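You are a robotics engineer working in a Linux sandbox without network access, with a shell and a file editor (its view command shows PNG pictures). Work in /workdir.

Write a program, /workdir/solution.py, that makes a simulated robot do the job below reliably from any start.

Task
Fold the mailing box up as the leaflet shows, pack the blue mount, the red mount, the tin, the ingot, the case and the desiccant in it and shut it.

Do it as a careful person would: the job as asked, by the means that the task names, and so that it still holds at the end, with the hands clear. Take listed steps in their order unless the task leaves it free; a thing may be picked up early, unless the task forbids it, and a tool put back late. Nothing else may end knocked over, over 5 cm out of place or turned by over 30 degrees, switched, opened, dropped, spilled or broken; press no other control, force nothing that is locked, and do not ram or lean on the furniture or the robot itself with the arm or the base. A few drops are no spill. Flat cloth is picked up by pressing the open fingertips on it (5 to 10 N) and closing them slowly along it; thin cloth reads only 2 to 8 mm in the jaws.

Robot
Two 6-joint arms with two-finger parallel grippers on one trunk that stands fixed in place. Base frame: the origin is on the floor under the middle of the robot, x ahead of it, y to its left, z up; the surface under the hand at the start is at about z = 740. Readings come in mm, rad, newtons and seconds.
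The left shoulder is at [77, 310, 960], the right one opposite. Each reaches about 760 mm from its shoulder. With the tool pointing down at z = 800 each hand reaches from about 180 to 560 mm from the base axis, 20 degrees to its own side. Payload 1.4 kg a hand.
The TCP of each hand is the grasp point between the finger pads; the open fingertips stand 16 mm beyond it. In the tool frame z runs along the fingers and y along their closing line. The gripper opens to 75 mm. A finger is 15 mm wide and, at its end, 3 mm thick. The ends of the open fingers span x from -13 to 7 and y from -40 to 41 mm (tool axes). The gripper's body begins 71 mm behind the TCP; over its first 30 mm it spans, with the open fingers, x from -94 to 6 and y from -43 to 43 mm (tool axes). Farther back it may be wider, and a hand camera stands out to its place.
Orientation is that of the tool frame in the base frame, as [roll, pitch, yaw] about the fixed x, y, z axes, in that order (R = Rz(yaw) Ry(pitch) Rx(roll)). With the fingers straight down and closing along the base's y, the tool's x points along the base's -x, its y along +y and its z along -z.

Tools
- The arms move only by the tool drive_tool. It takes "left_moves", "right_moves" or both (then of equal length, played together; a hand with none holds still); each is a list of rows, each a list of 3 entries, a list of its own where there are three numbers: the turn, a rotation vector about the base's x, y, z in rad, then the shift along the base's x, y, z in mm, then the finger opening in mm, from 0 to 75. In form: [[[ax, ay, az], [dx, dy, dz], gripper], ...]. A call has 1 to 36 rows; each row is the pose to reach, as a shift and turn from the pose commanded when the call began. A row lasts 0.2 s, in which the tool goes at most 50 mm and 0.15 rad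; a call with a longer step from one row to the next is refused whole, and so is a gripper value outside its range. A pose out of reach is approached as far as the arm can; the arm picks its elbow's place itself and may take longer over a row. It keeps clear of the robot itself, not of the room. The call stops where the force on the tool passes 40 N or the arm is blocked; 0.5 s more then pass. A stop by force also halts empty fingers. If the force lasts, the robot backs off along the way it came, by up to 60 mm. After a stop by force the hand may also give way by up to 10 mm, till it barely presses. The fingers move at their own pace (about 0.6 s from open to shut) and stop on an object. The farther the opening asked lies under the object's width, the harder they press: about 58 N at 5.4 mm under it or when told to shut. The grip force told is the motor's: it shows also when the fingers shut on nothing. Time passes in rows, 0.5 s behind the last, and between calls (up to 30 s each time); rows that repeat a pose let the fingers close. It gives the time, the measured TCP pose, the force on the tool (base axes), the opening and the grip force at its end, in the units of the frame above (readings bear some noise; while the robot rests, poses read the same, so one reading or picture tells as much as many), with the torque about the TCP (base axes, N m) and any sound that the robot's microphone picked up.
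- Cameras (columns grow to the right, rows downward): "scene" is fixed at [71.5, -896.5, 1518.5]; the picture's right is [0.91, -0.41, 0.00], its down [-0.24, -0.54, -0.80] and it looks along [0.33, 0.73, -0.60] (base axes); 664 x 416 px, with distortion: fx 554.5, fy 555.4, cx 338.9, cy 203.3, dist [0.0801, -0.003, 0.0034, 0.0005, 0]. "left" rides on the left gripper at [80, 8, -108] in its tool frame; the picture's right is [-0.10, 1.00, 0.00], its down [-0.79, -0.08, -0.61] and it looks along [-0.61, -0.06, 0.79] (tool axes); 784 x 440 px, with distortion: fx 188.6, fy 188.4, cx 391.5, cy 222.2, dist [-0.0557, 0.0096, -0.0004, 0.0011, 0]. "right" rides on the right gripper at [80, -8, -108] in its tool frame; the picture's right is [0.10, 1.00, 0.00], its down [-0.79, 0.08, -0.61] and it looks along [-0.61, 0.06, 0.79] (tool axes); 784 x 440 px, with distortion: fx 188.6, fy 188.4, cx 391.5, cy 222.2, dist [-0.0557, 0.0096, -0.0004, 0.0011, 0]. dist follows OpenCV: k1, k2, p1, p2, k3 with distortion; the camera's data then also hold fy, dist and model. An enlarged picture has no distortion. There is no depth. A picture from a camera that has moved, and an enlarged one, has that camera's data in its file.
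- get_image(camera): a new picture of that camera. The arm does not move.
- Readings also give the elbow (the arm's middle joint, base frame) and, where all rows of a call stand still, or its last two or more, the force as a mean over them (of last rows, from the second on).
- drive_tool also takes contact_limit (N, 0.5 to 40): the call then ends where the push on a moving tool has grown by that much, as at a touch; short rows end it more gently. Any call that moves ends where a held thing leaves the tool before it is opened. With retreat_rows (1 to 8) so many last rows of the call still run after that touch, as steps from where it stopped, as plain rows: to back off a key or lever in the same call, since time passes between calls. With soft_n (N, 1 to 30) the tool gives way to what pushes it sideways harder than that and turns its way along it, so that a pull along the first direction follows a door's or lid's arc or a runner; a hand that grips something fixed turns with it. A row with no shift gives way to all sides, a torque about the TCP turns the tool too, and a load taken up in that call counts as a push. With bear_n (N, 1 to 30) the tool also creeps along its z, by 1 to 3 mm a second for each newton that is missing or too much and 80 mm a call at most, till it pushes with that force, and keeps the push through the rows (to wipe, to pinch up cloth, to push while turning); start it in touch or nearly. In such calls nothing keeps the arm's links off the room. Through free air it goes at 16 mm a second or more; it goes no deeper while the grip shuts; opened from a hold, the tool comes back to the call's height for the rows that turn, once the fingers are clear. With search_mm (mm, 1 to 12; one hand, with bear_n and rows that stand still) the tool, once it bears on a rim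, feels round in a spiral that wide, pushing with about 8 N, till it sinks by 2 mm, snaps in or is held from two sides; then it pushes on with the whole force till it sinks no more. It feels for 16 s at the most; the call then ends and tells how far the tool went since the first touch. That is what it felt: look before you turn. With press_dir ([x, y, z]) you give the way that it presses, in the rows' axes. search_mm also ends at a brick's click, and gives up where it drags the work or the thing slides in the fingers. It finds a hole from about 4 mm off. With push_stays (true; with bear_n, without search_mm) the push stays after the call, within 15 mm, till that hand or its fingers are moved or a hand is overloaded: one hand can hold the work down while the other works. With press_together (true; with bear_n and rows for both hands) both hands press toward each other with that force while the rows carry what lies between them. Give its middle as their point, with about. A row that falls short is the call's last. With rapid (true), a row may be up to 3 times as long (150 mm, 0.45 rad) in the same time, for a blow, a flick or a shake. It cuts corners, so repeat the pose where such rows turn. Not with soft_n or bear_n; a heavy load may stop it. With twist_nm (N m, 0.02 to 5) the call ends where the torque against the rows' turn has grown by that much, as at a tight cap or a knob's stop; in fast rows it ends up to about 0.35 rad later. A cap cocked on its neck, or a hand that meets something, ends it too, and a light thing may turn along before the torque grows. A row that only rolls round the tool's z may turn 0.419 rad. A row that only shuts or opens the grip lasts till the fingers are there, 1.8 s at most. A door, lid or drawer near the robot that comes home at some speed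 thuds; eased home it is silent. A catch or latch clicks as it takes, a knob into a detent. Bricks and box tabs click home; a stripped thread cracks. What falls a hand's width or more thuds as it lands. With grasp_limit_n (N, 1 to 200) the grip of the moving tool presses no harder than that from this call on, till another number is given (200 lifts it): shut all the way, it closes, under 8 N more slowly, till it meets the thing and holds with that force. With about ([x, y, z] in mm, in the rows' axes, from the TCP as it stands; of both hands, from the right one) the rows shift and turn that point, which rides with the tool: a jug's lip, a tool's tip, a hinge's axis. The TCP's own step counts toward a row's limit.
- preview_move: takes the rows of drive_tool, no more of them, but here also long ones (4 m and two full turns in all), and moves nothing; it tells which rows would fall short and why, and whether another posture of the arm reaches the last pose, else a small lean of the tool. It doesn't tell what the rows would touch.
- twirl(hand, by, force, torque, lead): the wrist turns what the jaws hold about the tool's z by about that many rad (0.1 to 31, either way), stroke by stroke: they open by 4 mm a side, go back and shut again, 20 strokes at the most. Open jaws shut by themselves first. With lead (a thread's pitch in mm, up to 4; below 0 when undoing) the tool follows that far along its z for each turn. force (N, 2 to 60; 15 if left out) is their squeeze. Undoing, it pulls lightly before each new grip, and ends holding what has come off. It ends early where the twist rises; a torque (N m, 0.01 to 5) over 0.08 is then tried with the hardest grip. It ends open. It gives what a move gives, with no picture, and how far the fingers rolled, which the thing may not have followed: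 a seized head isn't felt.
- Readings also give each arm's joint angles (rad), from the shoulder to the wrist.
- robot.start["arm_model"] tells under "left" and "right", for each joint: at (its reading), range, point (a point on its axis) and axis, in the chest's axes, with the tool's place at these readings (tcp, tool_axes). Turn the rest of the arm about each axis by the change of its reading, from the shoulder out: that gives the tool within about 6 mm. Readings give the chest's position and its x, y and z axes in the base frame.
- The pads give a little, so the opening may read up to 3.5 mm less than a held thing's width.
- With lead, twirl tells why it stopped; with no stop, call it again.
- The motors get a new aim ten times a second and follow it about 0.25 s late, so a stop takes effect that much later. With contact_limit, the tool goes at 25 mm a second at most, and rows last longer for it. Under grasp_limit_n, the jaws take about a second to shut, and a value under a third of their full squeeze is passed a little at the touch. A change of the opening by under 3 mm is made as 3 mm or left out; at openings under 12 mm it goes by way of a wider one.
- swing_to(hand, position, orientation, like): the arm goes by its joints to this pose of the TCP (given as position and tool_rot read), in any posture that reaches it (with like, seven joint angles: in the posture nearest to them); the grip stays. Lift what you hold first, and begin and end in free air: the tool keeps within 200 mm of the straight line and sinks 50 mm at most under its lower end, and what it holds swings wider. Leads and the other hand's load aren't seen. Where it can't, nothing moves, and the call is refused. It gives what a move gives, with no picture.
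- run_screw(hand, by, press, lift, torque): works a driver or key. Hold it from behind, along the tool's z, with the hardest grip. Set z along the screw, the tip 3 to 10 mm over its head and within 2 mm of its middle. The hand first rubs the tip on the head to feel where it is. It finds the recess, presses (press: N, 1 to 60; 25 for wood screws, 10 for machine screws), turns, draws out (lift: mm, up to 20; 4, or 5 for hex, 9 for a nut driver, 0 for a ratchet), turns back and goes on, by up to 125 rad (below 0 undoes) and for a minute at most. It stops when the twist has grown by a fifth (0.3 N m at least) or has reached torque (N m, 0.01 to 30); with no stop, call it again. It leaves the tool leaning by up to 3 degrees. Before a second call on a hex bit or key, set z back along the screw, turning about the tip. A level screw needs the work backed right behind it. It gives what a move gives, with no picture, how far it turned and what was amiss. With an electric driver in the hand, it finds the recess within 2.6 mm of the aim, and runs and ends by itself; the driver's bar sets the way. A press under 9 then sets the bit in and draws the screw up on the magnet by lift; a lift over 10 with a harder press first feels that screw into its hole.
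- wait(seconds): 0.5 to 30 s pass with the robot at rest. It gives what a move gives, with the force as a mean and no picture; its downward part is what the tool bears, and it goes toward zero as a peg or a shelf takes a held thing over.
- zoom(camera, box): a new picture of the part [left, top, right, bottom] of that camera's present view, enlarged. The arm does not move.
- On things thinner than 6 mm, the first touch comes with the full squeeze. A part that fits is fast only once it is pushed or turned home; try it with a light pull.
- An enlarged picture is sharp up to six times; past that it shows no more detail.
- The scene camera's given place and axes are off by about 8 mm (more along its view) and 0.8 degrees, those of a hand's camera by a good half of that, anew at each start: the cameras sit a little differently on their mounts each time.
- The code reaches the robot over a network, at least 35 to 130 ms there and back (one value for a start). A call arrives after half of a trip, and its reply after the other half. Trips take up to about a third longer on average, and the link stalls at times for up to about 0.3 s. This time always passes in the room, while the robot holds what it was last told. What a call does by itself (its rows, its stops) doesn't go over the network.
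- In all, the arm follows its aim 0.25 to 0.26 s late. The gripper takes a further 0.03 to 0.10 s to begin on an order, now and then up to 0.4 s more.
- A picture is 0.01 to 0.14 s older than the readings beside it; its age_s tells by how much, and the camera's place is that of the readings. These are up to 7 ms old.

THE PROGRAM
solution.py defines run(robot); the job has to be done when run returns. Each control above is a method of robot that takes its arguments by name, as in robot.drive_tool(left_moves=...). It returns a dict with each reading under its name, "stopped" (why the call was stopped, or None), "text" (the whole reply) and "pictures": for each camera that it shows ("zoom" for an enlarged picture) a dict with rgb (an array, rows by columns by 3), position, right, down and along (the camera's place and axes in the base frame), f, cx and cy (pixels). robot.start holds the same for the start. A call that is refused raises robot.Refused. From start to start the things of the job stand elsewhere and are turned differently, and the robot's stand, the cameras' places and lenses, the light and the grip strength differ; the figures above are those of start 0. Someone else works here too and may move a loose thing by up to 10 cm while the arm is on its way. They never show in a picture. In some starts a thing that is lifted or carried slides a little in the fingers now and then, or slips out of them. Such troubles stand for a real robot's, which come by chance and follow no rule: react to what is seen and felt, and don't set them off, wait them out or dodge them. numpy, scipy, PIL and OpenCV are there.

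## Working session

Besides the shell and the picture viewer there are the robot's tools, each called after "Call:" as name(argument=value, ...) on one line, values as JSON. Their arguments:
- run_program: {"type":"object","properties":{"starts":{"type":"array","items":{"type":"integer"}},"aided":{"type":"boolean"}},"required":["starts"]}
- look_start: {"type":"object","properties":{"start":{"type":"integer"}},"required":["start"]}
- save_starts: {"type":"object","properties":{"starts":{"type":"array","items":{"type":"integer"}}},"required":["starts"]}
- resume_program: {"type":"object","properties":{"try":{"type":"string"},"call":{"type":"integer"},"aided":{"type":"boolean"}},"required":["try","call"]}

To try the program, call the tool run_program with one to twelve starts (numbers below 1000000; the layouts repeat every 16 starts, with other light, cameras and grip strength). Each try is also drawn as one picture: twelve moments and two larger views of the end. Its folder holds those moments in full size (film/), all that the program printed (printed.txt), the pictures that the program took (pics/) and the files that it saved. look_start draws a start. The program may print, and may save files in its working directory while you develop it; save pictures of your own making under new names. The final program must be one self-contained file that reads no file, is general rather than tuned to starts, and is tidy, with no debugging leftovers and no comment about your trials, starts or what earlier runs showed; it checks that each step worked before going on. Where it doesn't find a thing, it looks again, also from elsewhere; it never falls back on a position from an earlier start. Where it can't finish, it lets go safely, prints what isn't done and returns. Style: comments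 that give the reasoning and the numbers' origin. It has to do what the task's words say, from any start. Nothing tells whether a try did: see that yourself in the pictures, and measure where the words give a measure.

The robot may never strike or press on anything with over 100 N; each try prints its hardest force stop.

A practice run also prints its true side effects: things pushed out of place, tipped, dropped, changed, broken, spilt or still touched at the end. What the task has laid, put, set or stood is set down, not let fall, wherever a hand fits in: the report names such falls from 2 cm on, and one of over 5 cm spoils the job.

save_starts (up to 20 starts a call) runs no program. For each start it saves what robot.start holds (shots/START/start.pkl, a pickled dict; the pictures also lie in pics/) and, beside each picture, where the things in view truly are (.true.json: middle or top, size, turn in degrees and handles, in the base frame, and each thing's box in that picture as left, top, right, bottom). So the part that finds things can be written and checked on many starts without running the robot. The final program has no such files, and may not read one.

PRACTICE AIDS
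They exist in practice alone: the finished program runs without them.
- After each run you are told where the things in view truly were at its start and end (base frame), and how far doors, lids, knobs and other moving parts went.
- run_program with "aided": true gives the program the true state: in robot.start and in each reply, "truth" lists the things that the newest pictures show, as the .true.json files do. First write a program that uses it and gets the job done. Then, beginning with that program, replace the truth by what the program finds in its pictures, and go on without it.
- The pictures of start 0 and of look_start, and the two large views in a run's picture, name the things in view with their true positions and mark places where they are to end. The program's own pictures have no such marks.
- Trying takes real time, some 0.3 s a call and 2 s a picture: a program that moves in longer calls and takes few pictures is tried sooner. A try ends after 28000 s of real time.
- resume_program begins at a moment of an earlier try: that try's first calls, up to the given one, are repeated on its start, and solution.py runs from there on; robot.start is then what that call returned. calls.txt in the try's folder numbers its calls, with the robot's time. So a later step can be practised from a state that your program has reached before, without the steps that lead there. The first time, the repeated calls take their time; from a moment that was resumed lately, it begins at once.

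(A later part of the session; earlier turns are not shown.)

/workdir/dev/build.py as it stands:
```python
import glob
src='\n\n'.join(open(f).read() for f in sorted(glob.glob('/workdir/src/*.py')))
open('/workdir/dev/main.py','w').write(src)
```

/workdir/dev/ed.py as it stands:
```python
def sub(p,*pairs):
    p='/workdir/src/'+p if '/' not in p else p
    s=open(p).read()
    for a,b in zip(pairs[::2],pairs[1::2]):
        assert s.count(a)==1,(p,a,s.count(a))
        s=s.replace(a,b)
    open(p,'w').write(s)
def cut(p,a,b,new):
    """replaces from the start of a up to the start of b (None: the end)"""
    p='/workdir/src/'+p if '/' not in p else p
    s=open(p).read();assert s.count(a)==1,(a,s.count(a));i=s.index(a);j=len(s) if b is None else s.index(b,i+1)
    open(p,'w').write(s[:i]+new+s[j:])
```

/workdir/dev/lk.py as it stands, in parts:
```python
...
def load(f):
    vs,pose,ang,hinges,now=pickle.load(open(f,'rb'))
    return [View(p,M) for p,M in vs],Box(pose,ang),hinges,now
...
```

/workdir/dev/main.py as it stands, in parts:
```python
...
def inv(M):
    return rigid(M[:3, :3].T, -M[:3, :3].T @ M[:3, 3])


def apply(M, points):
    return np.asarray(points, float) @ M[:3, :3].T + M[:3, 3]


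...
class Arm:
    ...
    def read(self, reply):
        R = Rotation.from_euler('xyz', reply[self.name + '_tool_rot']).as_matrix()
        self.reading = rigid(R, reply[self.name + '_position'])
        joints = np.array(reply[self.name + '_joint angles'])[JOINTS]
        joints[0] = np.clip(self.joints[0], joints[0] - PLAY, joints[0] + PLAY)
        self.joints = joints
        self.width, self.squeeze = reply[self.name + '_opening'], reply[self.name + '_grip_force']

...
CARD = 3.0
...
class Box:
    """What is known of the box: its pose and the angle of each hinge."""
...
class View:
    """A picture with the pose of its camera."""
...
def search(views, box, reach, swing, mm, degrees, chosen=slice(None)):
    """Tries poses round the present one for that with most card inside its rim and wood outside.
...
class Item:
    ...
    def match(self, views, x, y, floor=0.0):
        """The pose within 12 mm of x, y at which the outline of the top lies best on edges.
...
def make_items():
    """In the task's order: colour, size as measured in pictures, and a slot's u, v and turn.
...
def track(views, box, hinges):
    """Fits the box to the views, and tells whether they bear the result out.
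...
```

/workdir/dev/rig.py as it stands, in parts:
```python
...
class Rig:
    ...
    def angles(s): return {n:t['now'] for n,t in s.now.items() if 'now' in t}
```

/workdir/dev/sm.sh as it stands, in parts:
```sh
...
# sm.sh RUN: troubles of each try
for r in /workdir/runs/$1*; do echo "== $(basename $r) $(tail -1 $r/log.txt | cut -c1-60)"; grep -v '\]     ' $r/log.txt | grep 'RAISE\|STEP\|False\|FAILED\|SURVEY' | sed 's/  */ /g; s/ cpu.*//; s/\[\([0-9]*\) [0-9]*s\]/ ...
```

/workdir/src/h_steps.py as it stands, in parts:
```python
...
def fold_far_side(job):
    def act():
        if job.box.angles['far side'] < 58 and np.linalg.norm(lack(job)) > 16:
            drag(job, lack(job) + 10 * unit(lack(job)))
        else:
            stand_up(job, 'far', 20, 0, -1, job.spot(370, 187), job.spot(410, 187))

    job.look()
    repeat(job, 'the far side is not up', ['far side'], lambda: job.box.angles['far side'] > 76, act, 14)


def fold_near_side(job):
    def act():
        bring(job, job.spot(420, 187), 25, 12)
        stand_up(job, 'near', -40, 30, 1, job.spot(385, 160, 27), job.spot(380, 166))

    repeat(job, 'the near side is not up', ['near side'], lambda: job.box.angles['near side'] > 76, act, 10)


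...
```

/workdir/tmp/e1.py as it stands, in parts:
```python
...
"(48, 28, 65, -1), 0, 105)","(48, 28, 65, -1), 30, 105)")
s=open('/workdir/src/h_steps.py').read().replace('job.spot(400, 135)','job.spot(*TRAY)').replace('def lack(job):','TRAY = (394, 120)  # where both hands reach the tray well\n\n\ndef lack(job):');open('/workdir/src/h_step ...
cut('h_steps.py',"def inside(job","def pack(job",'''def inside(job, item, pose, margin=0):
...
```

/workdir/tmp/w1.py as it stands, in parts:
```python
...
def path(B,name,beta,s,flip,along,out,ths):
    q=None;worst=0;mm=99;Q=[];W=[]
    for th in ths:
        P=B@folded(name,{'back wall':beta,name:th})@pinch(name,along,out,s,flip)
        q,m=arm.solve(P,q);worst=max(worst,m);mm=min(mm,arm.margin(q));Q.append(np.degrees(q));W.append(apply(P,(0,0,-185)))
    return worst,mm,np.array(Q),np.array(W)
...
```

```bash
cd /workdir && sed -n 1,140p src/b_box.py; n=$(grep -n "^\[303 " runs/108_start237/log.txt | cut -d: -f1); sed -n "$((n+1)),$((n+13))p" runs/108_start237/log.txt | cut -c1-150 | sed 's/  */ /g'
```

```text
# ---------------------------------------------------------------- the box

# The box frame lies on the table under the middle of the box's floor. Its y ("v") runs from the
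# front wall to the lid, its x ("u") from the side near the robot to the far one. The outlines
# are those of the flat blank, measured in pictures. A hinge's angle is 0 when it is flat.
CARD = 3.0


class Panel:
    """A flat part of the blank, hinged to its parent."""

    def __init__(self, parent, hinge, out, outline, span):
        self.parent, self.span = parent, span  # span: the angles that its hinge can have
        self.hinge = np.array([*hinge, CARD / 2])
        self.out = np.array([*out, 0.0])  # from the hinge across the panel
        self.axis = np.cross(self.out, Z)
        self.along = np.abs(self.axis)
        corners = np.array(outline, float)
        if cv2.contourArea(corners.astype(np.float32), True) < 0:
            corners = corners[::-1]
        self.corners = corners
        self.length = ((corners - hinge) @ out).max()
        hull = cv2.convexHull(corners.astype(np.float32))[:, 0].astype(float)
        sides = unit(np.roll(hull, -1, 0) - hull)
        self.walls = np.c_[sides[:, 1], -sides[:, 0]]  # outward normals of the convex outline
        self.limits = (self.walls * hull).sum(1)

    def covers(self, points, margin=0.0):
        return (points[..., :2] @ self.walls.T < self.limits + margin).all(-1)


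def make_panels():
    def both(half):  # the blank is symmetric in u
        return half + [(-u, v) for u, v in reversed(half)]

    top = [(93.8, -134.7), (93.8, -141.3)]
    tabs = [(93.8, -141.3), (91.3, -184), (70, -184), (69, -187), (37, -187), (36, -184)]
    ear = [(100.3, 83.3), (143, 83.3), (143, 119), (133.7, 140), (100.3, 140)]
    wing = [(92.5, 139.5), (104.5, 146.5), (121, 163.5), (132.7, 184.5), (132.7, 275.5), (92.5, 290.5)]
    side = [(96.5, -83.3), (145, -83.3), (145, 83.3), (96.5, 83.3)]
    panels = {
        'floor': Panel(None, (0, 0), (0, 1), both([(96.5, -86.6), (96.5, 86.6)]), (0, 0)),
        'front wall': Panel('floor', (0, -86.6), (0, -1), both([(97.5, -86.6), (97.5, -134.7)]), (-2, 100)),
        'wall top': Panel('front wall', (0, -134.7), (0, -1), both(top), (-10, 100)),
        'inner wall': Panel('wall top', (0, -141.3), (0, -1), both(tabs), (-20, 110)),
        'back wall': Panel('floor', (0, 86.6), (0, 1), both([(97.5, 86.6), (97.5, 134.3)]), (-2, 100)),
        'lid': Panel('back wall', (0, 134.3), (0, 1), both([(92.5, 134.3), (92.5, 297.6)]), (-30, 100)),
        'flap': Panel('lid', (0, 297.6), (0, 1), both([(88, 297.6), (76.6, 337)]), (-2, 92)),
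    }
    for name, s in (('near', -1), ('far', 1)):
        panels[name + ' side'] = Panel('floor', (s * 96.5, 0), (s, 0), np.multiply(side, (s, 1)), (-2, 115))
        panels[name + ' wing'] = Panel('lid', (s * 92.5, 215), (s, 0), np.multiply(wing, (s, 1)), (-2, 115))
        for end, t in (('front', -1), ('back', 1)):
            panels[f'{name} {end} ear'] = Panel(name + ' side', (s * 121, t * 83.3), (0, t),
                                                np.multiply(ear, (s, t)), (-12, 120))
    return panels


PANELS = make_panels()
NAMES = list(PANELS)
HINGES = NAMES[1:]


def lineage(name):
    """The hinges between a panel and the floor."""
    return [] if name == 'floor' else [name] + lineage(PANELS[name].parent)


def folded(name, angles):
    """Takes a panel's points from the flat blank to where they are in the box frame."""
    M = np.eye(4)
    for link in lineage(name):
        M = about(PANELS[link].hinge, turn(PANELS[link].axis, angles.get(link, 0.0))) @ M
    return M


def rim_points():
    """Points along all outlines: place, outward direction, panel, and whether the edge is cut."""
    rows = []
    for index, (name, panel) in enumerate(PANELS.items()):
        for a, b in zip(panel.corners, np.roll(panel.corners, -1, 0)):
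            length = np.linalg.norm(b - a)
            way = (b - a) / length
            out = np.array([way[1], -way[0]])
            for t in np.linspace(3, length - 3, int(length / 5)) if length > 10 else []:
                point = a + t * way
                joined = any(other.covers(point + out) for other in PANELS.values() if other is not panel)
                rows.append([*point, 0, *out, 0, index, not joined])
    rows = np.array(rows)
    return rows[:, :3], rows[:, 3:6], rows[:, 6].astype(int), rows[:, 7] > 0


RIM, RIM_OUT, RIM_PANEL, RIM_CUT = rim_points()
MOVED_BY = np.array([[hinge in lineage(name) for hinge in HINGES] for name in NAMES])  # panel by hinge


class Box:
    """What is known of the box: its pose and the angle of each hinge."""

    def __init__(self, pose, angles=None):
        self.pose = pose
        self.angles = dict(angles) if angles else dict.fromkeys(HINGES, 0.0)

    @property
    def place(self):
        return np.array([*self.pose[:2, 3], heading(self.pose[:3, 0])])

    def frames(self):
        """For each panel, what takes its points from the flat blank to the base frame."""
        frames = {'floor': self.pose}
        for name in HINGES:
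            panel = PANELS[name]
            frames[name] = frames[panel.parent] @ about(panel.hinge, turn(panel.axis, self.angles[name]))
        return np.array([frames[name] for name in NAMES])

    def corners(self):
        return np.vstack([apply(M, np.c_[panel.corners, np.full(len(panel.corners), CARD / 2)])
                          for M, panel in zip(self.frames(), PANELS.values())])

    def hits(self, eye, points, frames=None):
        """For each panel, at which share of the way from the eye to each point it is crossed."""
        shares = []
        for M, panel in zip(self.frames() if frames is None else frames, PANELS.values()):
            a = (eye - M[:3, 3]) @ M[:3, :3]
            d = (points - eye) @ M[:3, :3]
            share = (CARD / 2 - a[2]) / (d[:, 2] + 1e-9)
            shares.append(np.where((share > 0) & panel.covers(a + share[:, None] * d, 0.7), share, np.inf))
        return np.array(shares)

    def edges(self, eye, chosen=slice(None)):
        """The rim points where an eye sees the white face end in a brown cut or in the table.

        Gives their places, outward directions, directions along the edge and panels.
        """
        frames, panel, cut = self.frames(), RIM_PANEL[chosen], RIM_CUT[chosen]
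        R, p = frames[panel, :3, :3], frames[panel, :3, 3]
        points = np.einsum('nij,nj->ni', R, RIM[chosen]) + p
        out, normal = np.einsum('nij,nj->ni', R, RIM_OUT[chosen]), R[:, :, 2]
        sight = unit(eye - points)
        facing = (sight * normal).sum(1)
[304 476s] scoop:1569<stand_up l tip [-117.4 -39.1 74.7] lag [ 0. 0.9 -3.1] o 58.1 g 0.0 F [2.2, 1.4, 0.6] m 43 
[305 476s] scoop:1569<stand_up l tip [-117. -38.9 47.4] lag [0.5 1.1 0.8] o 58.1 g 0.0 F [-0.6, 0.4, 3.3] m 40 
[306 478s] scoop:1570<stand_up l tip [-121.3 -36.1 6.4] lag [-3.8 3.9 -0.4] o 58.1 g 0.1 F [-3.3, 0.4, 3.9] m 38 
[307 480s] scoop:1575<stand_up l tip [-96. -47.5 32. ] lag [ 8.5 -7.5 5.1] o 4.3 g 8.5 F [-2.7, -0.3, 1.2] m 42 
[308 482s] carry:1499<stand_up l tip [-115. -102.2 33.9] lag [ 8.6 -1.4 1.9] o 3.9 g 7.3 F [-1.4, 0.9, -0.2] m 39 
[309 486s] stand_up:1608<act l tip [-64.7 -43.4 23.6] lag [ 5.7 -3.4 6.4] o 5.1 g 13.7 F [-9.1, -1.1, 8.9] m 25 
[311 496s] stand_up:1613<act l tip [-89.9 -42.6 32.6] lag [ 3.1 -2.6 0.9] o 2.0 g 54.2 F [4.4, -0.5, -2.3] m 43 
[312 498s] carry:1499<stand_up l tip [-100.8 7.9 32.1] lag [ 1.9 -6.3 0.3] o 2.0 g 54.0 F [3.1, -3.3, -2.7] m 41 
[313 500s] release:1512<stand_up l tip [-92.7 -41.7 30.7] lag [ 0.3 -1.7 -1.1] o 25.0 g 0.0 F [0.7, -0.6, -0.7] m 41 
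[314 501s] release:1513<stand_up l tip [-90.3 -14.6 69.7] lag [-2.3 0.4 -5. ] o 25.0 g 0.1 F [0.1, -0.3, -3.3] m 44 
[315 502s] look:981<repeat l tip [-70.5 22.8 122.3] lag [-0.5 2.8 -2.7] o 25.0 g 0.0 F [-3.9, 3.9, -1.9] m 35 
[318 505s] look:981<repeat l tip [125.9 21.1 126. ] lag [0.9 1.1 1. ] o 25.0 g 0.0 F [-10.7, 3.2, -2.1] m 38 
[320 506s] LOOK look:985<repeat True [386.2 159.8 -0.4] moved [ 6.2 -6.2 -0.4] err [-3.8 1.8 0.6] ev [277.7 328. ] {'near side': (82, 82.0), 'near 
```

```bash
cd /workdir && cat > dev/sd.py <<'EOF'
import glob,re,sys
out=[]
for f in sorted(glob.glob('runs/*/log.txt')):
    if int(f[5:8])<93: continue
    L=open(f).read().split('\n');a={};est={};st={}
    for l in L:
        m=re.match(r'\[(\d+) .*STEP (\w+)',l)
        if m: st[m[2]]=int(m[1])
        if 'LOOK' in l and 'crease_front_wall' not in st:
            for n,e,t in re.findall(r"'((?:far|near) (?:side|front ear))': \((-?\d+), (-?[\d.]+)\)",l):
                a[n]=float(t)
                if 'side' in n and 'fold_front_ears' not in st: est[n]=int(e)
    if 'fold_front_wall' in st and 'fold_far_side' in st and 'fold_front_ears' in st:
        out.append((min(a.get('far side',99),a.get('near side',99)),f[5:-8],a.get('far side'),est.get('far side'),a.get('near side'),est.get('near side'),a.get('far front ear'),a.get('near front ear'),st.get('fold_back_ears',9999)-st['fold_front_wall']))
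out.sort()
print(len(out))
for o in out[:24]: print(*o[1:])
import numpy as np
print('rest calls',[o[-1] for o in out[24:]])
print('est',sorted([o[3] for o in out if o[3]]),sorted([o[5] for o in out if o[5]]))
EOF
python3 dev/sd.py
```

```text
66
093_start113 86.6 87 80.3 80 85.2 85.3 41
108_start241 86.1 86 80.7 80 85.3 85.3 43
102_start162 85.9 86 80.8 80 84.5 85.5 37
104_start170 86.2 86 81.4 81 84.7 85.4 38
093_start140 86.2 86 81.5 81 82.7 85.0 41
104_start165 86.3 87 81.5 81 85.0 85.2 37
106_start219 81.5 81 84.8 84 85.4 85.0 37
102_start172 86.2 86 81.7 81 82.6 85.2 77
107_start226 81.8 82 85.1 84 84.6 84.8 60
108_start237 86.2 87 82.0 82 82.7 84.8 9615
106_start208 86.5 87 82.1 82 85.2 85.1 60
093_start143 85.8 86 82.2 82 84.5 85.3 41
093_start138 83.1 82 82.7 82 84.1 85.2 37
098_start118 86.4 87 82.8 82 85.1 85.2 39
098_start143 86.1 87 83.3 83 84.6 85.0 48
107_start230 86.5 87 83.5 83 85.1 85.1 39
106_start217 86.1 86 83.9 83 84.9 85.5 41
107_start229 86.2 87 83.9 83 85.3 85.0 37
106_start216 86.1 86 84.3 84 84.9 85.3 38
107_start231 86.2 87 84.3 84 85.2 85.0 37
104_start172 86.6 86 84.4 84 85.0 85.2 104
106_start215 86.1 87 84.5 85 84.6 85.1 37
104_start174 85.9 86 84.6 85 85.3 84.9 104
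102_start161 86.3 86 84.7 84 85.5 84.8 37
rest calls [41, 95, 39, 59, 44, 41, 46, 49, 44, 37, 52, 41, 41, 37, 51, 44, 75, 89, 47, 45, 71, 37, 38, 38, 41, 54, 37, 9680, 53, 44, 198, 45, 132, 41, 37, 38, 40, 38, 37, 37, 40, 77]
est [81, 82, 82, 86, 86, 86, 86, 86, 86, 86, 86, 86, 86, 86, 86, 86, 86, 86, 86, 86, 86, 86, 86, 86, 86, 86, 86, 86, 86, 86, 86, 86, 86, 86, 86, 86, 86, 87, 87, 87, 87, 87, 87, 87, 87, 87, 87, 87, 87, 87, 87, 87, 87, 87, 87, 87, 87, 87, 87, 87, 87, 87, 87, 87, 87, 87] [80, 80, 80, 81, 81, 81, 81, 82, 82, 82, 82, 82, 83, 83, 83, 83, 84, 84, 84, 84, 84, 84, 84, 84, 84, 85, 85, 85, 85, 85, 85, 85, 85, 85, 85, 85, 85, 85, 85, 85, 85, 85, 85, 85, 85, 85, 85, 85, 85, 85, 85, 85, 85, 85, 85, 85, 85, 85, 85, 85, 85, 86, 86, 86, 86, 86]
```

```bash
cd /workdir && for s in 236 240 241 243 245; do echo == $s; grep -E "FORCED|DROPPED|PACKED|RAISE|PLACED" runs/108_start$s/log.txt | grep -v "RAISE forced" | sed -n '/FORCED/,$p' | sed -E "s/^\[[0-9]+ [0-9]+s\] //; s/'size': \[[^]]*\], //; s/, 'foot_top_z.*//; s/; the commanded.*//; s/DROPPED [a-z ]+ uvz/ at/; s/[{}']//g" | cut -c1-70 | tr '\n' '|' | sed 's/FORCED/\nF/g' | cut -c1-330; echo; done
```

```text
== 236

F blue mount 13|RAISE the blue mount is not to be found g:59 survey:17 pack_item:1970 | at [ 51.9 -64.9  23. ] yaw: 1.0, tilt: 90|NOTPACKED blue mount|
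F red mount -7| at [   1.4 -148.     9. ] yaw: -120.0, tilt: 180|PLACED red mount [-2. -2.] 0.95|PACKED red mount|
F tin 17|RAISE the tin is not to be found g:59 survey:17 pack_item:1970 pack_it| at [-53.1 -62.1  27. ] yaw: -179.0, tilt: 86|NOTPACKED tin|
F ingot 9| at [   7.8 -127.2   13. ] yaw: 12.0, tilt: 95|PLACED ingot [-2. -5.] 0.46|PACKED ingot|
F case -4| at [ -32.  -116.5    9. ] yaw: -5.0, tilt: 0|PLACED case [ 1. -2.] 0.86|PACKED case|
F desiccant 4| at [ -42.6 -250.6   11. ] yaw: 160.0, tilt: 0|PLACED desiccant [1. 7.] 0.93|PACKED desiccant|

== 240

F blue mount 6| at [ 51.3 -97.9  20. ] yaw: -179.0, tilt: 90|RAISE the blue mount is not packed pack_item:46 pack:1979 do:2087 run:|NOTPACKED blue mount|
F red mount -19| at [  15.3 -119.1    9. ] yaw: -70.0, tilt: 0|PLACED red mount [-1. -1.] 0.92|PACKED red mount|
F tin -10| at [   9.6 -167.2   10. ] yaw: 23.0, tilt: 180|PLACED tin [-2. -3.] 0.6|PACKED tin|
F ingot -3|RAISE the ingot is not to be found g:59 survey:17 pack_item:1970 pack_| at [ 61.3 -81.9  60. ] yaw: 71.0, tilt: 8|NOTPACKED ingot|
F case 1| at [ -22.3 -113.7   18. ] yaw: 169.0, tilt: 90|RAISE the case is not to be found g:59 survey:17 pack_item:1970 pack_i|NOTPACKED case|
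F desiccant -17| at [ -42.7 -126.3   18. ] yaw: 161.0, tilt: 82|PLACED desiccant [6. 2.] 0.5|PACKED desiccant|

== 241

F blue mount -11| at [ 52.9 -97.9  20. ] yaw: -177.0, tilt: 90|RAISE the blue mount is not packed pack_item:46 pack:1979 do:2087 run:|NOTPACKED blue mount|
F red mount -6| at [  -2. -132.    9.] yaw: 162.0, tilt: 180|PLACED red mount [2. 4.] 0.93|PACKED red mount|
F tin 10|RAISE the tin is not to be found g:59 survey:17 pack_item:1970 pack_it| at [-51. -36.  13.] yaw: 177.0, tilt: 180|NOTPACKED tin|
F ingot -3| at [  31.7 -133.6    8. ] yaw: 92.0, tilt: 0|PLACED ingot [-2. -1.] 0.77|PACKED ingot|
F case -11| at [  -1.9 -169.     9. ] yaw: -80.0, tilt: 180|PLACED case [4. 1.] 0.87|PACKED case|
F desiccant 1|RAISE the desiccant is not to be found g:59 survey:17 pack_item:1970 p| at [ -47.5 -143.2   11. ] yaw: 95.0, tilt: 180|NOTPACKED desiccant|

== 243

F blue mount -1| at [  49.4 -203.9    9. ] yaw: -167.0, tilt: 0|PLACED blue mount [ 3. -1.] 0.94|PACKED blue mount|
F red mount 15| at [ -2.1 -61.   23. ] yaw: 1.0, tilt: 90|PLACED red mount [ 0. -2.] 0.63|PACKED red mount|
F tin 13|RAISE the tin is not to be found g:59 survey:17 pack_item:1970 pack_it| at [-55.1 -65.   27. ] yaw: -11.0, tilt: 86|NOTPACKED tin|
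F ingot 17|RAISE the ingot is not to be found g:59 survey:17 pack_item:1970 pack_| at [ 53.9 -62.   28. ] yaw: -102.0, tilt: 90|NOTPACKED ingot|
F case -8| at [ -35.1 -118.4   18. ] yaw: 173.0, tilt: 90|RAISE the case is not to be found g:59 survey:17 spy:1277 g:59|NOTPACKED case|
F desiccant -7|RAISE the desiccant is not to be found g:59 survey:17 pack_item:1970 p| at [-474.2 -338.4 -722. ] yaw: 53.0, tilt: 82|NOTPACKED desiccant|

== 245

F red mount -4| at [  -1.8 -215.     9. ] yaw: -63.0, tilt: 0|PLACED red mount [-3.  0.] 0.94|PACKED red mount|
F tin -1| at [ -59.8 -161.    10. ] yaw: -32.0, tilt: 180|PLACED tin [0. 0.] 0.88|PACKED tin|
F ingot -15| at [  -7.1 -122.9    8. ] yaw: -173.0, tilt: 180|PLACED ingot [-2. -1.] 0.73|PACKED ingot|
F case -15| at [ -37.5 -145.4    9. ] yaw: -123.0, tilt: 180|PLACED case [0. 1.] 0.86|PACKED case|PLACED desiccant [-1.  2.] 0.91|PACKED desiccant|
```

```bash
cd /workdir && sed -n '/^\[742 /,$p' runs/106_start208/log.txt | grep -E "RAISE|TRANSFER|SURVEY|SPY|PLACED|LOOK|convey:1301" | head -12 | cut -c1-220; ls runs/108_start241/pics | tail -3; grep -n "FORCED tin" runs/108_start241/log.txt;  grep -n "DROPPED tin" runs/108_start241/log.txt | cut -c1-60; grep -n "DROPPED desi" runs/108_start241/log.txt | cut -c1-60
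```

```text
[742 1309s]     convey:1301<transfer r tip [347.7   1.8 808.9] lag [  2.2 -85.8   2.9] o 30.4 g 0.1 F [1.7, 1.8, -1.1] m 31 stopped in row 7 (right hand): the held thing left the tool; the commanded pose is now the measu
[742 1309s] RAISE row 7 (right hand): the held thing left the tool; the commanded pose is now the measured one play:318 move:360 convey:1301 transfer:1354
[745 1313s] TRANSFER tin False [ 397. -153.  740.]
[765 1338s] SURVEY ('blue', array([0.1, 0.2])) ('red ', array([ 1.4, -0.1])) ('tin', array([2., 3.])) ('ingo', array([-1.,  2.]), 0) ('case', array([1., 3.]), 1) ('desi', array([2., 3.]))
[770 1349s] SPY True [('tin', array([1., 6.]))]
[776 1359s]     convey:1301<transfer r tip [347.1  85.7 803.6] lag [ 1.6 -1.9 -2.4] o 46.2 g 28.6 F [-10.7, -12.1, -0.6] m 18 
[781 1365s] TRANSFER tin True [346.4  87.1 743. ]
[790 1378s] LOOK look:985<pack_item True [404.2  46.4   0.2] moved [-0.5  0.8 -0.2] err [-0.8 -2.6 -0.8] ev [291. 308.] {'back wall': (26, 28.6), 'near back ear': (81, 84.5), 'far back ear': (87, 83.7)} 0.2s
[790 1378s] PLACED tin [ 2. -2.] 0.85
[796 1390s] SPY True [('ingo', array([3., 6.]), 0)]
[806 1406s] TRANSFER ingot True [ 466. -132.  740.]
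[812 1415s] SPY True [('ingo', array([2., 4.]), 4)]
988_right.png
991_right.json
991_right.png
775:[1166 1884s] FORCED tin 10
808:[1219 1943s] DROPPED tin uvz [-51. -36.  13.] {'size': [
992:[1439 2237s] DROPPED desiccant uvz [ -47.5 -143.2   11. 
```

```bash
cd /workdir && cat > dev/sc.py <<'EOF'
import glob,re,sys
out=[]
for f in sorted(glob.glob('runs/*/log.txt')):
    if int(f[5:8])<int(sys.argv[1]): continue
    L=open(f).read().split('\n');seq=[];start=None
    for l in L:
        m=re.search(r'(\w+):\d+<(stand_up|act) l tip \[\s*(\S+)\s+(\S+)\s+(\S+?)\s*\] lag \[(.*?)\] o ([\d.]+) g ([\d.]+)',l)
        if m and (m[2]=='stand_up' or m[1]=='stand_up') and m[1] not in('fork',): seq.append((m[1],float(m[3]),float(m[5]),m[7],m[8]))
        if 'LOOK' in l:
            t=re.findall(r"'((?:far|near) side)': \((-?\d+), (-?[\d.]+)\)",l)
            i=[k for k,s in enumerate(seq) if s[0]=='carry']
            if i and t:
                k=i[0];side='far' if seq[k-1][1]>0 else 'near'
                a=[float(x[2]) for x in t if side in x[0]]
                if a: out.append((a[0],f[5:8]+'_'+f[14:-8],side,start,seq[k-1][0],f'z{seq[k-1][2]:.0f}',' '.join(f'{s[3]}/{float(s[4]):.0f}' for s in seq[k-1:k+3])))
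            seq=[]
            for x in t: start=x[2]
out.sort()
print(len(out))
for o in out[:int(sys.argv[2])]: print(*o)
print('...')
for o in out[int(sys.argv[2])::7]: print(*o)
EOF
python3 dev/sc.py 93 24
```

```text
113
34.1 098_114 near 30.6 scoop z34 5.5/10 3.9/50 0.0/38
80.7 108_241 near 30.0 scoop z32 5.5/9 5.2/9 5.7/10 2.1/51
80.8 102_162 near 29.6 scoop z34 5.7/11 5.3/9 5.6/10 2.0/51
81.4 104_170 near 29.9 scoop z35 4.6/13 4.0/10 4.8/14 1.9/59
81.5 104_165 near 30.8 scoop z34 4.8/11 4.4/9 5.1/13 2.0/50
81.5 106_219 far 53.5 scoop z9 2.0/51 2.0/51 6.0/54 2.0/52
81.7 102_172 near 30.8 scoop z34 4.2/11 3.9/9 5.0/16 2.0/59
81.8 107_226 far 48.9 scoop z12 2.4/34 2.4/33 5.7/50 2.4/33
82.0 108_237 near 30.6 scoop z32 4.3/8 3.9/7 5.1/14 2.0/54
82.1 106_208 near 31.3 scoop z34 4.0/10 3.7/8 5.0/16 1.9/58
82.8 098_118 near 31.7 scoop z33 3.8/11 3.2/7 4.8/16 1.9/57
83.3 098_143 near 32.5 scoop z31 3.1/10 3.1/8 4.7/19 2.9/8
83.5 107_230 near 34.0 scoop z31 3.2/12 2.9/10 4.5/20 2.7/9
83.9 106_217 near 51.6 scoop z17 2.8/11 2.8/11 3.7/16 2.8/11
83.9 107_229 near 52.4 scoop z16 2.1/50 2.1/50 2.3/50 2.1/51
84.3 106_216 near 51.1 scoop z17 2.4/23 2.4/22 3.1/26 2.8/25
84.3 107_231 near 46.9 scoop z18 2.4/33 2.4/32 3.1/37 2.0/54
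84.4 104_172 near 47.2 scoop z19 2.2/46 2.1/46 2.6/50 2.1/46
84.5 106_215 near 50.6 scoop z16 2.6/16 2.6/16 3.3/20 2.6/16
84.6 104_174 near 50.3 scoop z16 2.2/38 2.2/38 2.5/38 2.5/38
84.7 102_161 near 31.4 scoop z30 4.2/8 4.0/7 2.8/51 2.0/50
84.7 104_167 near 47.4 scoop z17 2.2/38 2.2/38 2.4/40 2.2/39
84.7 106_218 near 51.0 scoop z16 2.1/59 1.9/59 2.6/59 1.9/58
84.8 098_131 near 49.0 scoop z17 2.2/49 2.2/50 2.5/51 2.2/49
...
84.8 106_209 near 30.7 scoop z32 5.6/8 5.6/8 2.8/51 2.0/51
84.9 108_240 near 30.0 scoop z34 5.1/11 4.8/9 2.9/57 2.0/58
85.2 102_174 near 32.1 scoop z29 2.2/52 2.2/52 2.9/52 2.2/52
85.4 098_151 near 42.0 scoop z21 2.8/10 2.8/10 2.5/53 2.2/54
85.7 098_120 near 35.1 scoop z32 2.4/23 2.4/23 2.7/55 2.1/55
85.9 098_114 far 28.6 scoop z28 6.1/8 5.8/7 3.8/50 2.1/50
86.0 107_228 far 31.8 scoop z20 2.2/58 2.2/58 3.1/58 2.0/58
86.1 102_174 far 26.8 scoop z28 4.7/8 4.7/7 3.6/51 2.2/52
86.1 108_241 far 31.6 scoop z23 4.7/6 4.4/6 3.6/52 2.1/51
86.2 106_211 far 30.2 scoop z25 2.1/56 2.1/55 3.5/56 2.1/56
86.3 102_161 far 30.5 scoop z23 4.0/6 4.0/6 3.6/51 2.0/51
86.4 106_209 far 29.8 scoop z26 4.5/7 4.5/6 3.4/51 2.2/51
86.5 102_170 far 28.6 scoop z26 5.2/6 1.9/59 3.4/59 1.9/59
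```

```bash
cd /workdir && python3 - <<'EOF'
import sys; sys.path.insert(0,'dev')
from ed import sub
sub('src/h_steps.py',"lambda: job.box.angles['far side'] > 76, act, 14)","lambda: job.box.angles['far side'] > 83, act, 14)",
 "lambda: job.box.angles['near side'] > 76, act, 10)","lambda: job.box.angles['near side'] > 83, act, 14)")
EOF
python3 dev/build.py; cat > dev/cfg.py <<'EOF'
FILM=[]
TOL=8
NEXT='end'
CAMS=[]
CK='108_start237/ck_fold_front_ears'
def steps(m,S,first): return S[3:7]
EOF
ls runs/108_start237/ck_*
```

```text
runs/108_start237/ck_clear_way_78_108.3.pkl
runs/108_start237/ck_crease_front_wall_360_592.1.pkl
runs/108_start237/ck_fold_far_side_126_177.8.pkl
runs/108_start237/ck_fold_front_ears_320_506.3.pkl
runs/108_start237/ck_fold_front_wall_384_629.5.pkl
runs/108_start237/ck_fold_near_side_231_356.0.pkl
runs/108_start237/ck_gauge_0_0.0.pkl
```

Call:
resume_program(try="108_start237", call=320, aided=true)

```text
start 237: the program ran to its end; ended at 747 s after 132 calls; force stops 0; side effects: none; picture: runs/109_start237/film.png
truly, at the start (base frame, mm): mailing box middle [478.0, 179.0, 741.0], turned 16.0 degrees; blue mount middle [655.0, -156.0, 749.0], turned -60.0 degrees; mailing box inside top [477.0, 181.0, 743.0], turned 16.0 degrees; red mount middle [410.0, -144.0, 749.0], turned 35.0 degrees; tin middle [513.0, -129.0, 750.0], turned 108.0 degrees; ingot middle [414.0, -56.0, 748.0], turned 98.0 degrees; case middle [416.0, -244.0, 749.0], turned -131.0 degrees; desiccant middle [560.0, -54.0, 751.0], turned -179.0 degrees; mailing box left side middle [362.0, 145.0, 741.0], turned to 0.0 degrees (shut 90.0, open 0.0); mailing box left front ear middle [394.0, 37.0, 741.0], turned to -0.0 degrees (shut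 90.0, open 0.0); mailing box left back ear middle [331.0, 251.0, 741.0], turned to 0.0 degrees (shut 90.0, open 0.0); mailing box front wall middle [509.0, 73.0, 741.0], turned to -0.0 degrees (shut 90.0, open 0.0); mailing box wall top middle [517.0, 47.0, 741.0], turned to -0.0 degrees (shut 90.0, open 0.0); mailing box inner wall middle [524.0, 21.0, 741.0], turned to 0.0 degrees (shut 90.0, open 0.0); mailing box back wall middle [446.0, 286.0, 741.0], turned to -0.0 degrees (shut 90.0, open 0.0); mailing box left lid wing middle [310.0, 359.0, 741.0], turned to 0.0 degrees (shut 90.0, open 0.0)
truly, at the end (base frame, mm): mailing box middle [401.0, 120.0, 742.0], turned 0.0 degrees; blue mount middle [655.0, -156.0, 749.0], turned -60.0 degrees; mailing box inside top [401.0, 122.0, 743.0], turned 0.0 degrees; red mount middle [410.0, -144.0, 749.0], turned 35.0 degrees; tin middle [499.0, -166.0, 750.0], turned 171.0 degrees; ingot middle [518.0, -260.0, 748.0], turned 96.0 degrees; case middle [416.0, -244.0, 749.0], turned -131.0 degrees; desiccant middle [560.0, -54.0, 751.0], turned -179.0 degrees; mailing box right lid wing middle [511.0, 340.0, 742.0], turned to 0.2 degrees (shut 90.0, open 0.0); mailing box lid middle [400.0, 336.0, 741.0], turned to 0.0 degrees (shut 90.0, open 0.0); mailing box right back ear middle [503.0, 230.0, 765.0], turned to -11.2 degrees (shut 90.0, open 0.0); mailing box lid flap middle [400.0, 437.0, 742.0], turned to 0.0 degrees (shut 90.0, open 0.0); mailing box back wall middle [401.0, 231.0, 741.0], turned to -0.0 degrees (shut 90.0, open 0.0); mailing box left lid wing middle [290.0, 339.0, 742.0], turned to 0.1 degrees (shut 90.0, open 0.0); mailing box right side middle [499.0, 120.0, 766.0], turned to 88.7 degrees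 (shut 90.0, open 0.0); mailing box left back ear middle [300.0, 229.0, 765.0], turned to -8.2 degrees (shut 90.0, open 0.0)
truly, parts that move: mailing box left side turns from 90 (shut) to 0 (open) degrees: 0 at the start, 0 to 145.2 on the way, 88.7 at the end; mailing box left front ear turns from 90 (shut) to 0 (open) degrees: -0 at the start, -20.8 to 146.1 on the way, 89.6 at the end; mailing box left back ear turns from 90 (shut) to 0 (open) degrees: 0 at the start, -21.1 to 0.4 on the way, -8.2 at the end; mailing box front wall turns from 90 (shut) to 0 (open) degrees: -0 at the start, -0.7 to 90.8 on the way, 89.5 at the end; mailing box wall top turns from 90 (shut) to 0 (open) degrees: -0 at the start, -0.2 to 97.7 on the way, 79.8 at the end; mailing box inner wall turns from 90 (shut) to 0 (open) degrees: 0 at the start, -0.1 to 110.9 on the way, 99.3 at the end; mailing box back wall turns from 90 (shut) to 0 (open) degrees: -0 at the start, -2 to 0.3 on the way, -0 at the end; mailing box left lid wing turns from 90 (shut) to 0 (open) degrees: 0 at the start, 0 to 0.1 on the way, 0.1 at the end
```

```bash
cd /workdir && ls runs/108_start241/pics | grep -E "^1(1[6-9]|2[01])" | grep png | tr '\n' ' '; sed -n 1,75p src/c_sight.py
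```

```text
1165_right.png 1168_right.png 116_right.png 1171_right.png 1174_right.png 1177_right.png 1181_right.png 1186_right.png 1202_left.png 1205_left.png 1211_right.png 121_right.png # ---------------------------------------------------------------- seeing

def grid(xs, ys, z):
    return np.stack(np.meshgrid(xs, ys, [z], indexing='ij'), -1)[:, :, 0]


class View:
    """A picture with the pose of its camera."""

    def __init__(self, picture, pose):
        self.pose = pose
        self.focal = np.array([picture['f'], picture.get('fy', picture['f'])])
        self.centre = np.array([picture['cx'], picture['cy']])
        self.lens = picture.get('dist', np.zeros(5))
        self.rgb = cv2.GaussianBlur(picture['rgb'].astype(np.float32), (0, 0), 0.7)
        red, green, blue = np.moveaxis(self.rgb, 2, 0)
        # The light's colour differs, so the wood sets the scale: of what is seen of the table's
        # middle, it is the part with the least blue.
        colours = self.sample(self.rgb, grid(np.arange(340, 560, 5), np.arange(-270, 520, 5), TABLE))
        colours = colours[colours[..., 0] > 45]
        self.wood = np.array([150.0, 113, 82])  # its usual colour, for views that show too little
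        if len(colours) > 200:
            blueness = colours[:, 2] / colours[:, 0]
            self.wood = np.median(colours[blueness < 1.22 * np.percentile(blueness, 12)], 0)
        # Paleness is 0 on wood and on cut edges, and about 1 on well lit card.
        self.pale = (blue - self.wood[2] / self.wood[0] * red) / (0.45 * self.wood[0])
        # The hands are dark and grey; edges near them don't count.
        dark = ((self.rgb.max(2) < 0.48 * self.wood[0]) & (self.pale > 0.3 * red / self.wood[0])
                & (np.maximum(green, blue) < 1.4 * red + 6)).astype(np.uint8)
        self.dark = cv2.dilate(cv2.morphologyEx(dark, cv2.MORPH_OPEN, np.ones((5, 5))), np.ones((7, 7)))
        # 1 where it looks like card, -1 where like wood, else 0.
        self.card = np.clip(self.pale / (red + 8) * self.wood[0] * 4 - 1.2, -1, 1) * (self.dark == 0)

    def project(self, points):
        """Pixels of points, and whether they are in the picture."""
        local = (points - self.pose[:3, 3]) @ self.pose[:3, :3]
        depth = np.maximum(local[..., 2], 1.0)
        x, y = local[..., 0] / depth, local[..., 1] / depth
        k1, k2, p1, p2, k3 = self.lens
        r2 = np.minimum(x * x + y * y, 25)
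        gain = 1 + r2 * (k1 + r2 * (k2 + r2 * k3))
        pixels = self.centre + self.focal * np.stack([x * gain + 2 * p1 * x * y + p2 * (r2 + 2 * x * x),
                                                      y * gain + 2 * p2 * x * y + p1 * (r2 + 2 * y * y)], -1)
        inside = (pixels > 3).all(-1) & (pixels < np.array(self.rgb.shape[1::-1]) - 4).all(-1)
        return pixels, inside & (local[..., 2] > 20) & (r2 < 5)  # the lens model holds no farther out

    def sample(self, image, points):
        """The values of an image at points of the room; 0 outside the picture."""
        pixels, inside = self.project(points)
        column, row = np.moveaxis(np.where(inside[..., None], pixels + 0.5, 0).astype(int), -1, 0)
        return (image[row, column].T * inside.T).T

    def plan(self, points):
        """The colours at a grid of points of the room, and where they can be seen."""
        pixels, inside = self.project(points)
        pixels = pixels.astype(np.float32)
        clear = cv2.remap(self.dark, pixels, None, cv2.INTER_NEAREST) == 0
        return cv2.remap(self.rgb, pixels, None, cv2.INTER_LINEAR), inside & clear

    def steps(self, points, out, along, reach):
        """Looks across each edge for the step from pale to brown, up to `reach` pixels off.

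        Gives each edge's pixel and outward direction, the step's offset and height, and whether
        the place can be seen at all.
        """
        pixels, inside = self.project(points)
        way = self.project(points + along)[0] - pixels
        across = unit(np.c_[way[:, 1], -way[:, 0]] + 1e-9)
        across *= np.sign(((self.project(points + out)[0] - pixels) * across).sum(1))[:, None]
        offsets = np.arange(-reach - 1.5, reach + 1.6, 0.5)
        line = (pixels[:, None] + offsets[:, None] * across[:, None]).astype(np.float32)
        columns, rows = line[..., 0], line[..., 1]
        pale = cv2.remap(self.pale, columns, rows, cv2.INTER_LINEAR, borderMode=cv2.BORDER_REPLICATE)
        clear = cv2.remap(self.dark, columns, rows, cv2.INTER_NEAREST)[:, 2:-2] == 0
        drop, offsets = (pale[:, :-4] - pale[:, 4:]) * clear, offsets[2:-2]
```

```bash
cd /workdir && ls runs/108_start241/pics | grep png | sort -n | tail -75 | tr '\n' ' ' | cut -c1-900; grep -n "" runs/108_start241/calls.txt | sed -n '1166,1172p' | cut -c1-120; sed -n '/FORCED tin/,/DROPPED tin/p' runs/108_start241/log.txt | cut -c1-110 | sed -n '4,16p'
```

```text
1123_right.png 1126_right.png 1129_right.png 1132_right.png 1135_right.png 1138_right.png 1141_right.png 1144_right.png 1145_zoom.png 1150_right.png 1158_zoom.png 1165_right.png 1168_right.png 1171_right.png 1174_right.png 1177_right.png 1181_right.png 1186_right.png 1202_left.png 1205_left.png 1211_right.png 1227_right.png 1235_zoom.png 1242_right.png 1245_right.png 1249_right.png 1252_right.png 1255_right.png 1258_right.png 1262_right.png 1267_right.png 1272_right.png 1277_right.png 1282_right.png 1287_right.png 1288_zoom.png 1296_right.png 1304_zoom.png 1311_right.png 1314_right.png 1317_right.png 1320_right.png 1323_right.png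 1326_right.png 1332_right.png 1348_right.png 1364_left.png 1367_left.png 1373_right.png 1389_right.png 1397_zoom.png 1404_right.png 1408_right.png 1411_right.png 1414_right.png 1417_right.png 1420_right.png 1425_right.png 1441_left.png 1444_left.png 1450_right.p
1166:1166 1883.9 s drive_tool
1167:1167 1885.3 s drive_tool
1168:1168 1885.4 s zoom
1169:1169 1886.6 s drive_tool
1170:1170 1887.6 s drive_tool
1171:1171 1888.5 s drive_tool
1172:1172 1889.7 s drive_tool
[1168 1885s] RAISE forced transfer:1354 g:59 transfer:13 pack_item:1964
[1169 1887s]     transfer:1358<transfer r tip [359.4 -23.1 808.9] lag [ 5.  -1.5  0.3] o 60.1 g 0.0 F [-1.3, -
[1170 1888s]     transfer:1365<transfer r tip [-53.4 -74.3  69.1] lag [ 5.  -0.6  0.6] o 68.1 g 0.0 F [-0.1, -
[1171 1888s]     transfer:1366<transfer r tip [-51.4 -74.2  81.5] lag [ 2.   0.2 -3.5] o 68.1 g 0.1 F [5.0, 5.
[1171 1888s] TRANSFER tin False [ 394. -308.  740.]
[1172 1890s]     survey:1191<survey r tip [-52.  -74.6 162.9] lag [ 1.4 -0.2 -4.8] o 68.1 g 0.2 F [-8.3, -4.1,
[1173 1893s]     survey:1191<survey r tip [ -88.9 -451.3  188.8] lag [ 2.4  0.9 -1.2] o 68.1 g 0.0 F [6.4, -1.
[1176 1895s]     survey:1191<survey r tip [  59.1 -453.5  189.4] lag [ 0.4 -1.9 -0.6] o 68.1 g 0.0 F [-7.1, 1.
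[1179 1902s]     survey:1191<survey r tip [  59.3 -272.1  187.1] lag [ 1.3 -0.5 -2.9] o 68.1 g 0.0 F [7.6, 2.2
[1182 1904s]     survey:1191<survey r tip [ -87.2 -273.3  188.3] lag [ 4.8 -1.1 -1.7] o 68.1 g 0.1 F [5.2, 1.2
[1185 1908s]     survey:1191<survey r tip [-89.  -73.7 190.7] lag [ 3.8 -1.4  0.7] o 68.1 g 0.0 F [-7.7, -8.7,
[1188 1911s]     survey:1191<survey r tip [ 46.8 -71.3 191. ] lag [-0.3  0.4  1. ] o 68.1 g 0.0 F [-7.3, -5.5,
[1191 1917s]     survey:1200<survey r tip [ -59.7 -381.8  166.8] lag [ 1.8  0.3 -0.9] o 68.1 g 0.1 F [4.8, -0.
```

```bash
cd /workdir && python3 - <<'EOF'
from PIL import Image
n=[1174,1177,1181,1186]
import glob
fs=sorted(glob.glob('runs/108_start241/pics/*_right.png'),key=lambda f:int(f.split('/')[-1].split('_')[0]))
sel=[f for f in fs if 1080<int(f.split('/')[-1].split('_')[0])<1200]
print([f.split('/')[-1] for f in sel])
EOF
head -3 runs/108_start241/calls.txt; grep -n zoom runs/108_start241/calls.txt | tr '\n' ' '; ls runs/108_start241/pics | grep zoom.png | tr '\n' ' '
```

```text
['1085_right.png', '1088_right.png', '1091_right.png', '1094_right.png', '1097_right.png', '1100_right.png', '1105_right.png', '1110_right.png', '1113_right.png', '1116_right.png', '1120_right.png', '1123_right.png', '1126_right.png', '1129_right.png', '1132_right.png', '1135_right.png', '1138_right.png', '1141_right.png', '1144_right.png', '1150_right.png', '1165_right.png', '1168_right.png', '1171_right.png', '1174_right.png', '1177_right.png', '1181_right.png', '1186_right.png']
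1 1.9 s drive_tool
2 3.5 s drive_tool
3 4.6 s wait
167:167 247.9 s zoom 628:628 1113.8 s zoom 1079:1079 1751.3 s zoom 1092:1092 1776.7 s zoom 1168:1168 1885.4 s zoom 1220:1220 1943.7 s zoom 1236:1236 1965.7 s zoom 1328:1328 2098.7 s zoom 1388:1388 2179.1 s zoom 1440:1440 2237.4 s zoom 1145_zoom.png 1158_zoom.png 1235_zoom.png 1288_zoom.png 1304_zoom.png 1397_zoom.png 1458_zoom.png 1511_zoom.png 197_zoom.png 685_zoom.png 
```

```bash
cd /workdir && python3 - <<'EOF'
from PIL import Image
ims=[Image.open(f'runs/108_start241/pics/{n}_right.png').crop((230,20,560,300)).resize((660,560),Image.LANCZOS) for n in (1255,1258)]
o=Image.new('RGB',(1320,560))
for i,m in enumerate(ims): o.paste(m,(660*i,0))
o.save('tmp/tin_in_box.png')
EOF
```

```text
(no output)
```

View /workdir/tmp/tin_in_box.png

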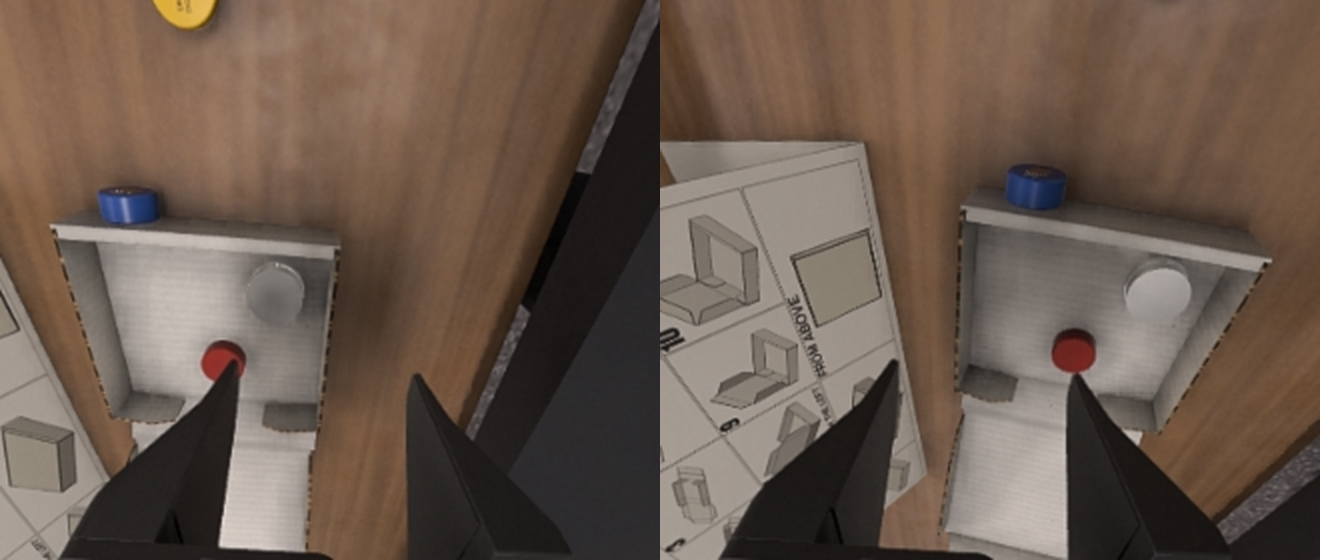

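```bash
cd /workdir && cat > dev/tray.py <<'EOF'
import sys,glob,pickle,re,time
sys.path.insert(0,'dev')
from main import *
np.set_printoptions(precision=0,suppress=True)
tin=make_items()[2]
res=[]
for d in sorted(glob.glob('runs/10[678]_start*')):
    L=open(d+'/log.txt').read()
    for n,name in re.findall(r'\[(\d+) \d+s\] PLACED (red mount|tin|ingot)',L):
        vs,pose,angles,h,NOW=pickle.load(open(f'{d}/looks/{int(n):04d}.pkl','rb'))
        views=[View(p,M) for p,M in vs];box=Box(pose,angles);track(views,box,())
        t0=time.time()
        places=apply(box.pose,list(itertools.product(range(-60,61,24),range(-48,49,24),[0])))
        finds=[tin.match(views,x,y,CARD) for x,y,_ in places]
        off=box.pose[:2,3]-NOW['mailing box']['centre'][:2]
        oth=[np.array(NOW[k]['centre'][:2])+off for k in ('blue mount','red mount','ingot') if k in NOW]
        finds=[f for f in finds if all(np.linalg.norm(f[0][:2,3]-o)>35 for o in oth)]
        tr=np.array(NOW['tin']['centre'][:2])+off if 'tin' in NOW else np.zeros(2)
        good=max([q for p,q in finds if np.linalg.norm(p[:2,3]-tr)<6]+[0]);bad=max([q for p,q in finds if np.linalg.norm(p[:2,3]-tr)>12])
        res.append((good,bad));
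        if name!='red mount' and good<0.6 or bad>0.45: print(d[5:],name,round(good,2),round(bad,2),apply(inv(box.pose),[*tr,0])[:2],f'{time.time()-t0:.1f}s')
r=np.array(res);np.set_printoptions(precision=2)
print(len(r),np.percentile(r[r[:,0]>0,0],[0,10,50]),np.percentile(r[:,1],[50,90,100]))
EOF
python3 dev/tray.py
```

```text
106_start208 tin 0.85 0.46 [-58.  34.] 0.2s
106_start211 tin 0.75 0.62 [-56.  36.] 0.2s
106_start211 ingot 0.75 0.63 [-56.  36.] 0.2s
106_start212 ingot 0.75 0.5 [-58.  40.] 0.2s
106_start216 tin 0.77 0.62 [-54.  37.] 0.2s
106_start216 ingot 0.73 0.6 [-54.  37.] 0.2s
106_start217 tin 0.79 0.64 [-55.  36.] 0.2s
106_start217 ingot 0.75 0.63 [-55.  36.] 0.2s
106_start219 tin 0.78 0.56 [-58.  38.] 0.2s
106_start219 ingot 0.78 0.56 [-58.  38.] 0.2s
107_start221 tin 0.79 0.63 [-58.  36.] 0.2s
107_start221 ingot 0.79 0.62 [-58.  36.] 0.2s
107_start222 tin 0.77 0.59 [-58.  38.] 0.2s
107_start222 ingot 0.79 0.63 [-57.  39.] 0.2s
107_start225 ingot 0.6 0.41 [-54.  37.] 0.2s
107_start226 tin 0.78 0.54 [-59.  34.] 0.2s
107_start226 ingot 0.76 0.54 [-59.  34.] 0.2s
107_start228 tin 0.8 0.52 [-58.  37.] 0.2s
107_start229 tin 0.75 0.65 [-56.  38.] 0.2s
107_start231 tin 0.72 0.53 [-53.  36.] 0.2s
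108_start236 ingot 0 0.47 [-52. -62.] 0.2s
108_start240 red mount 0 0.46 [  28. -209.] 0.2s
108_start240 tin 0 0.4 [-31.  25.] 0.2s
108_start245 tin 0.89 0.51 [-57.  34.] 0.2s
108_start245 ingot 0.89 0.5 [-57.  34.] 0.2s
82 [0.6  0.7  0.77] [0.4  0.62 0.65]
```

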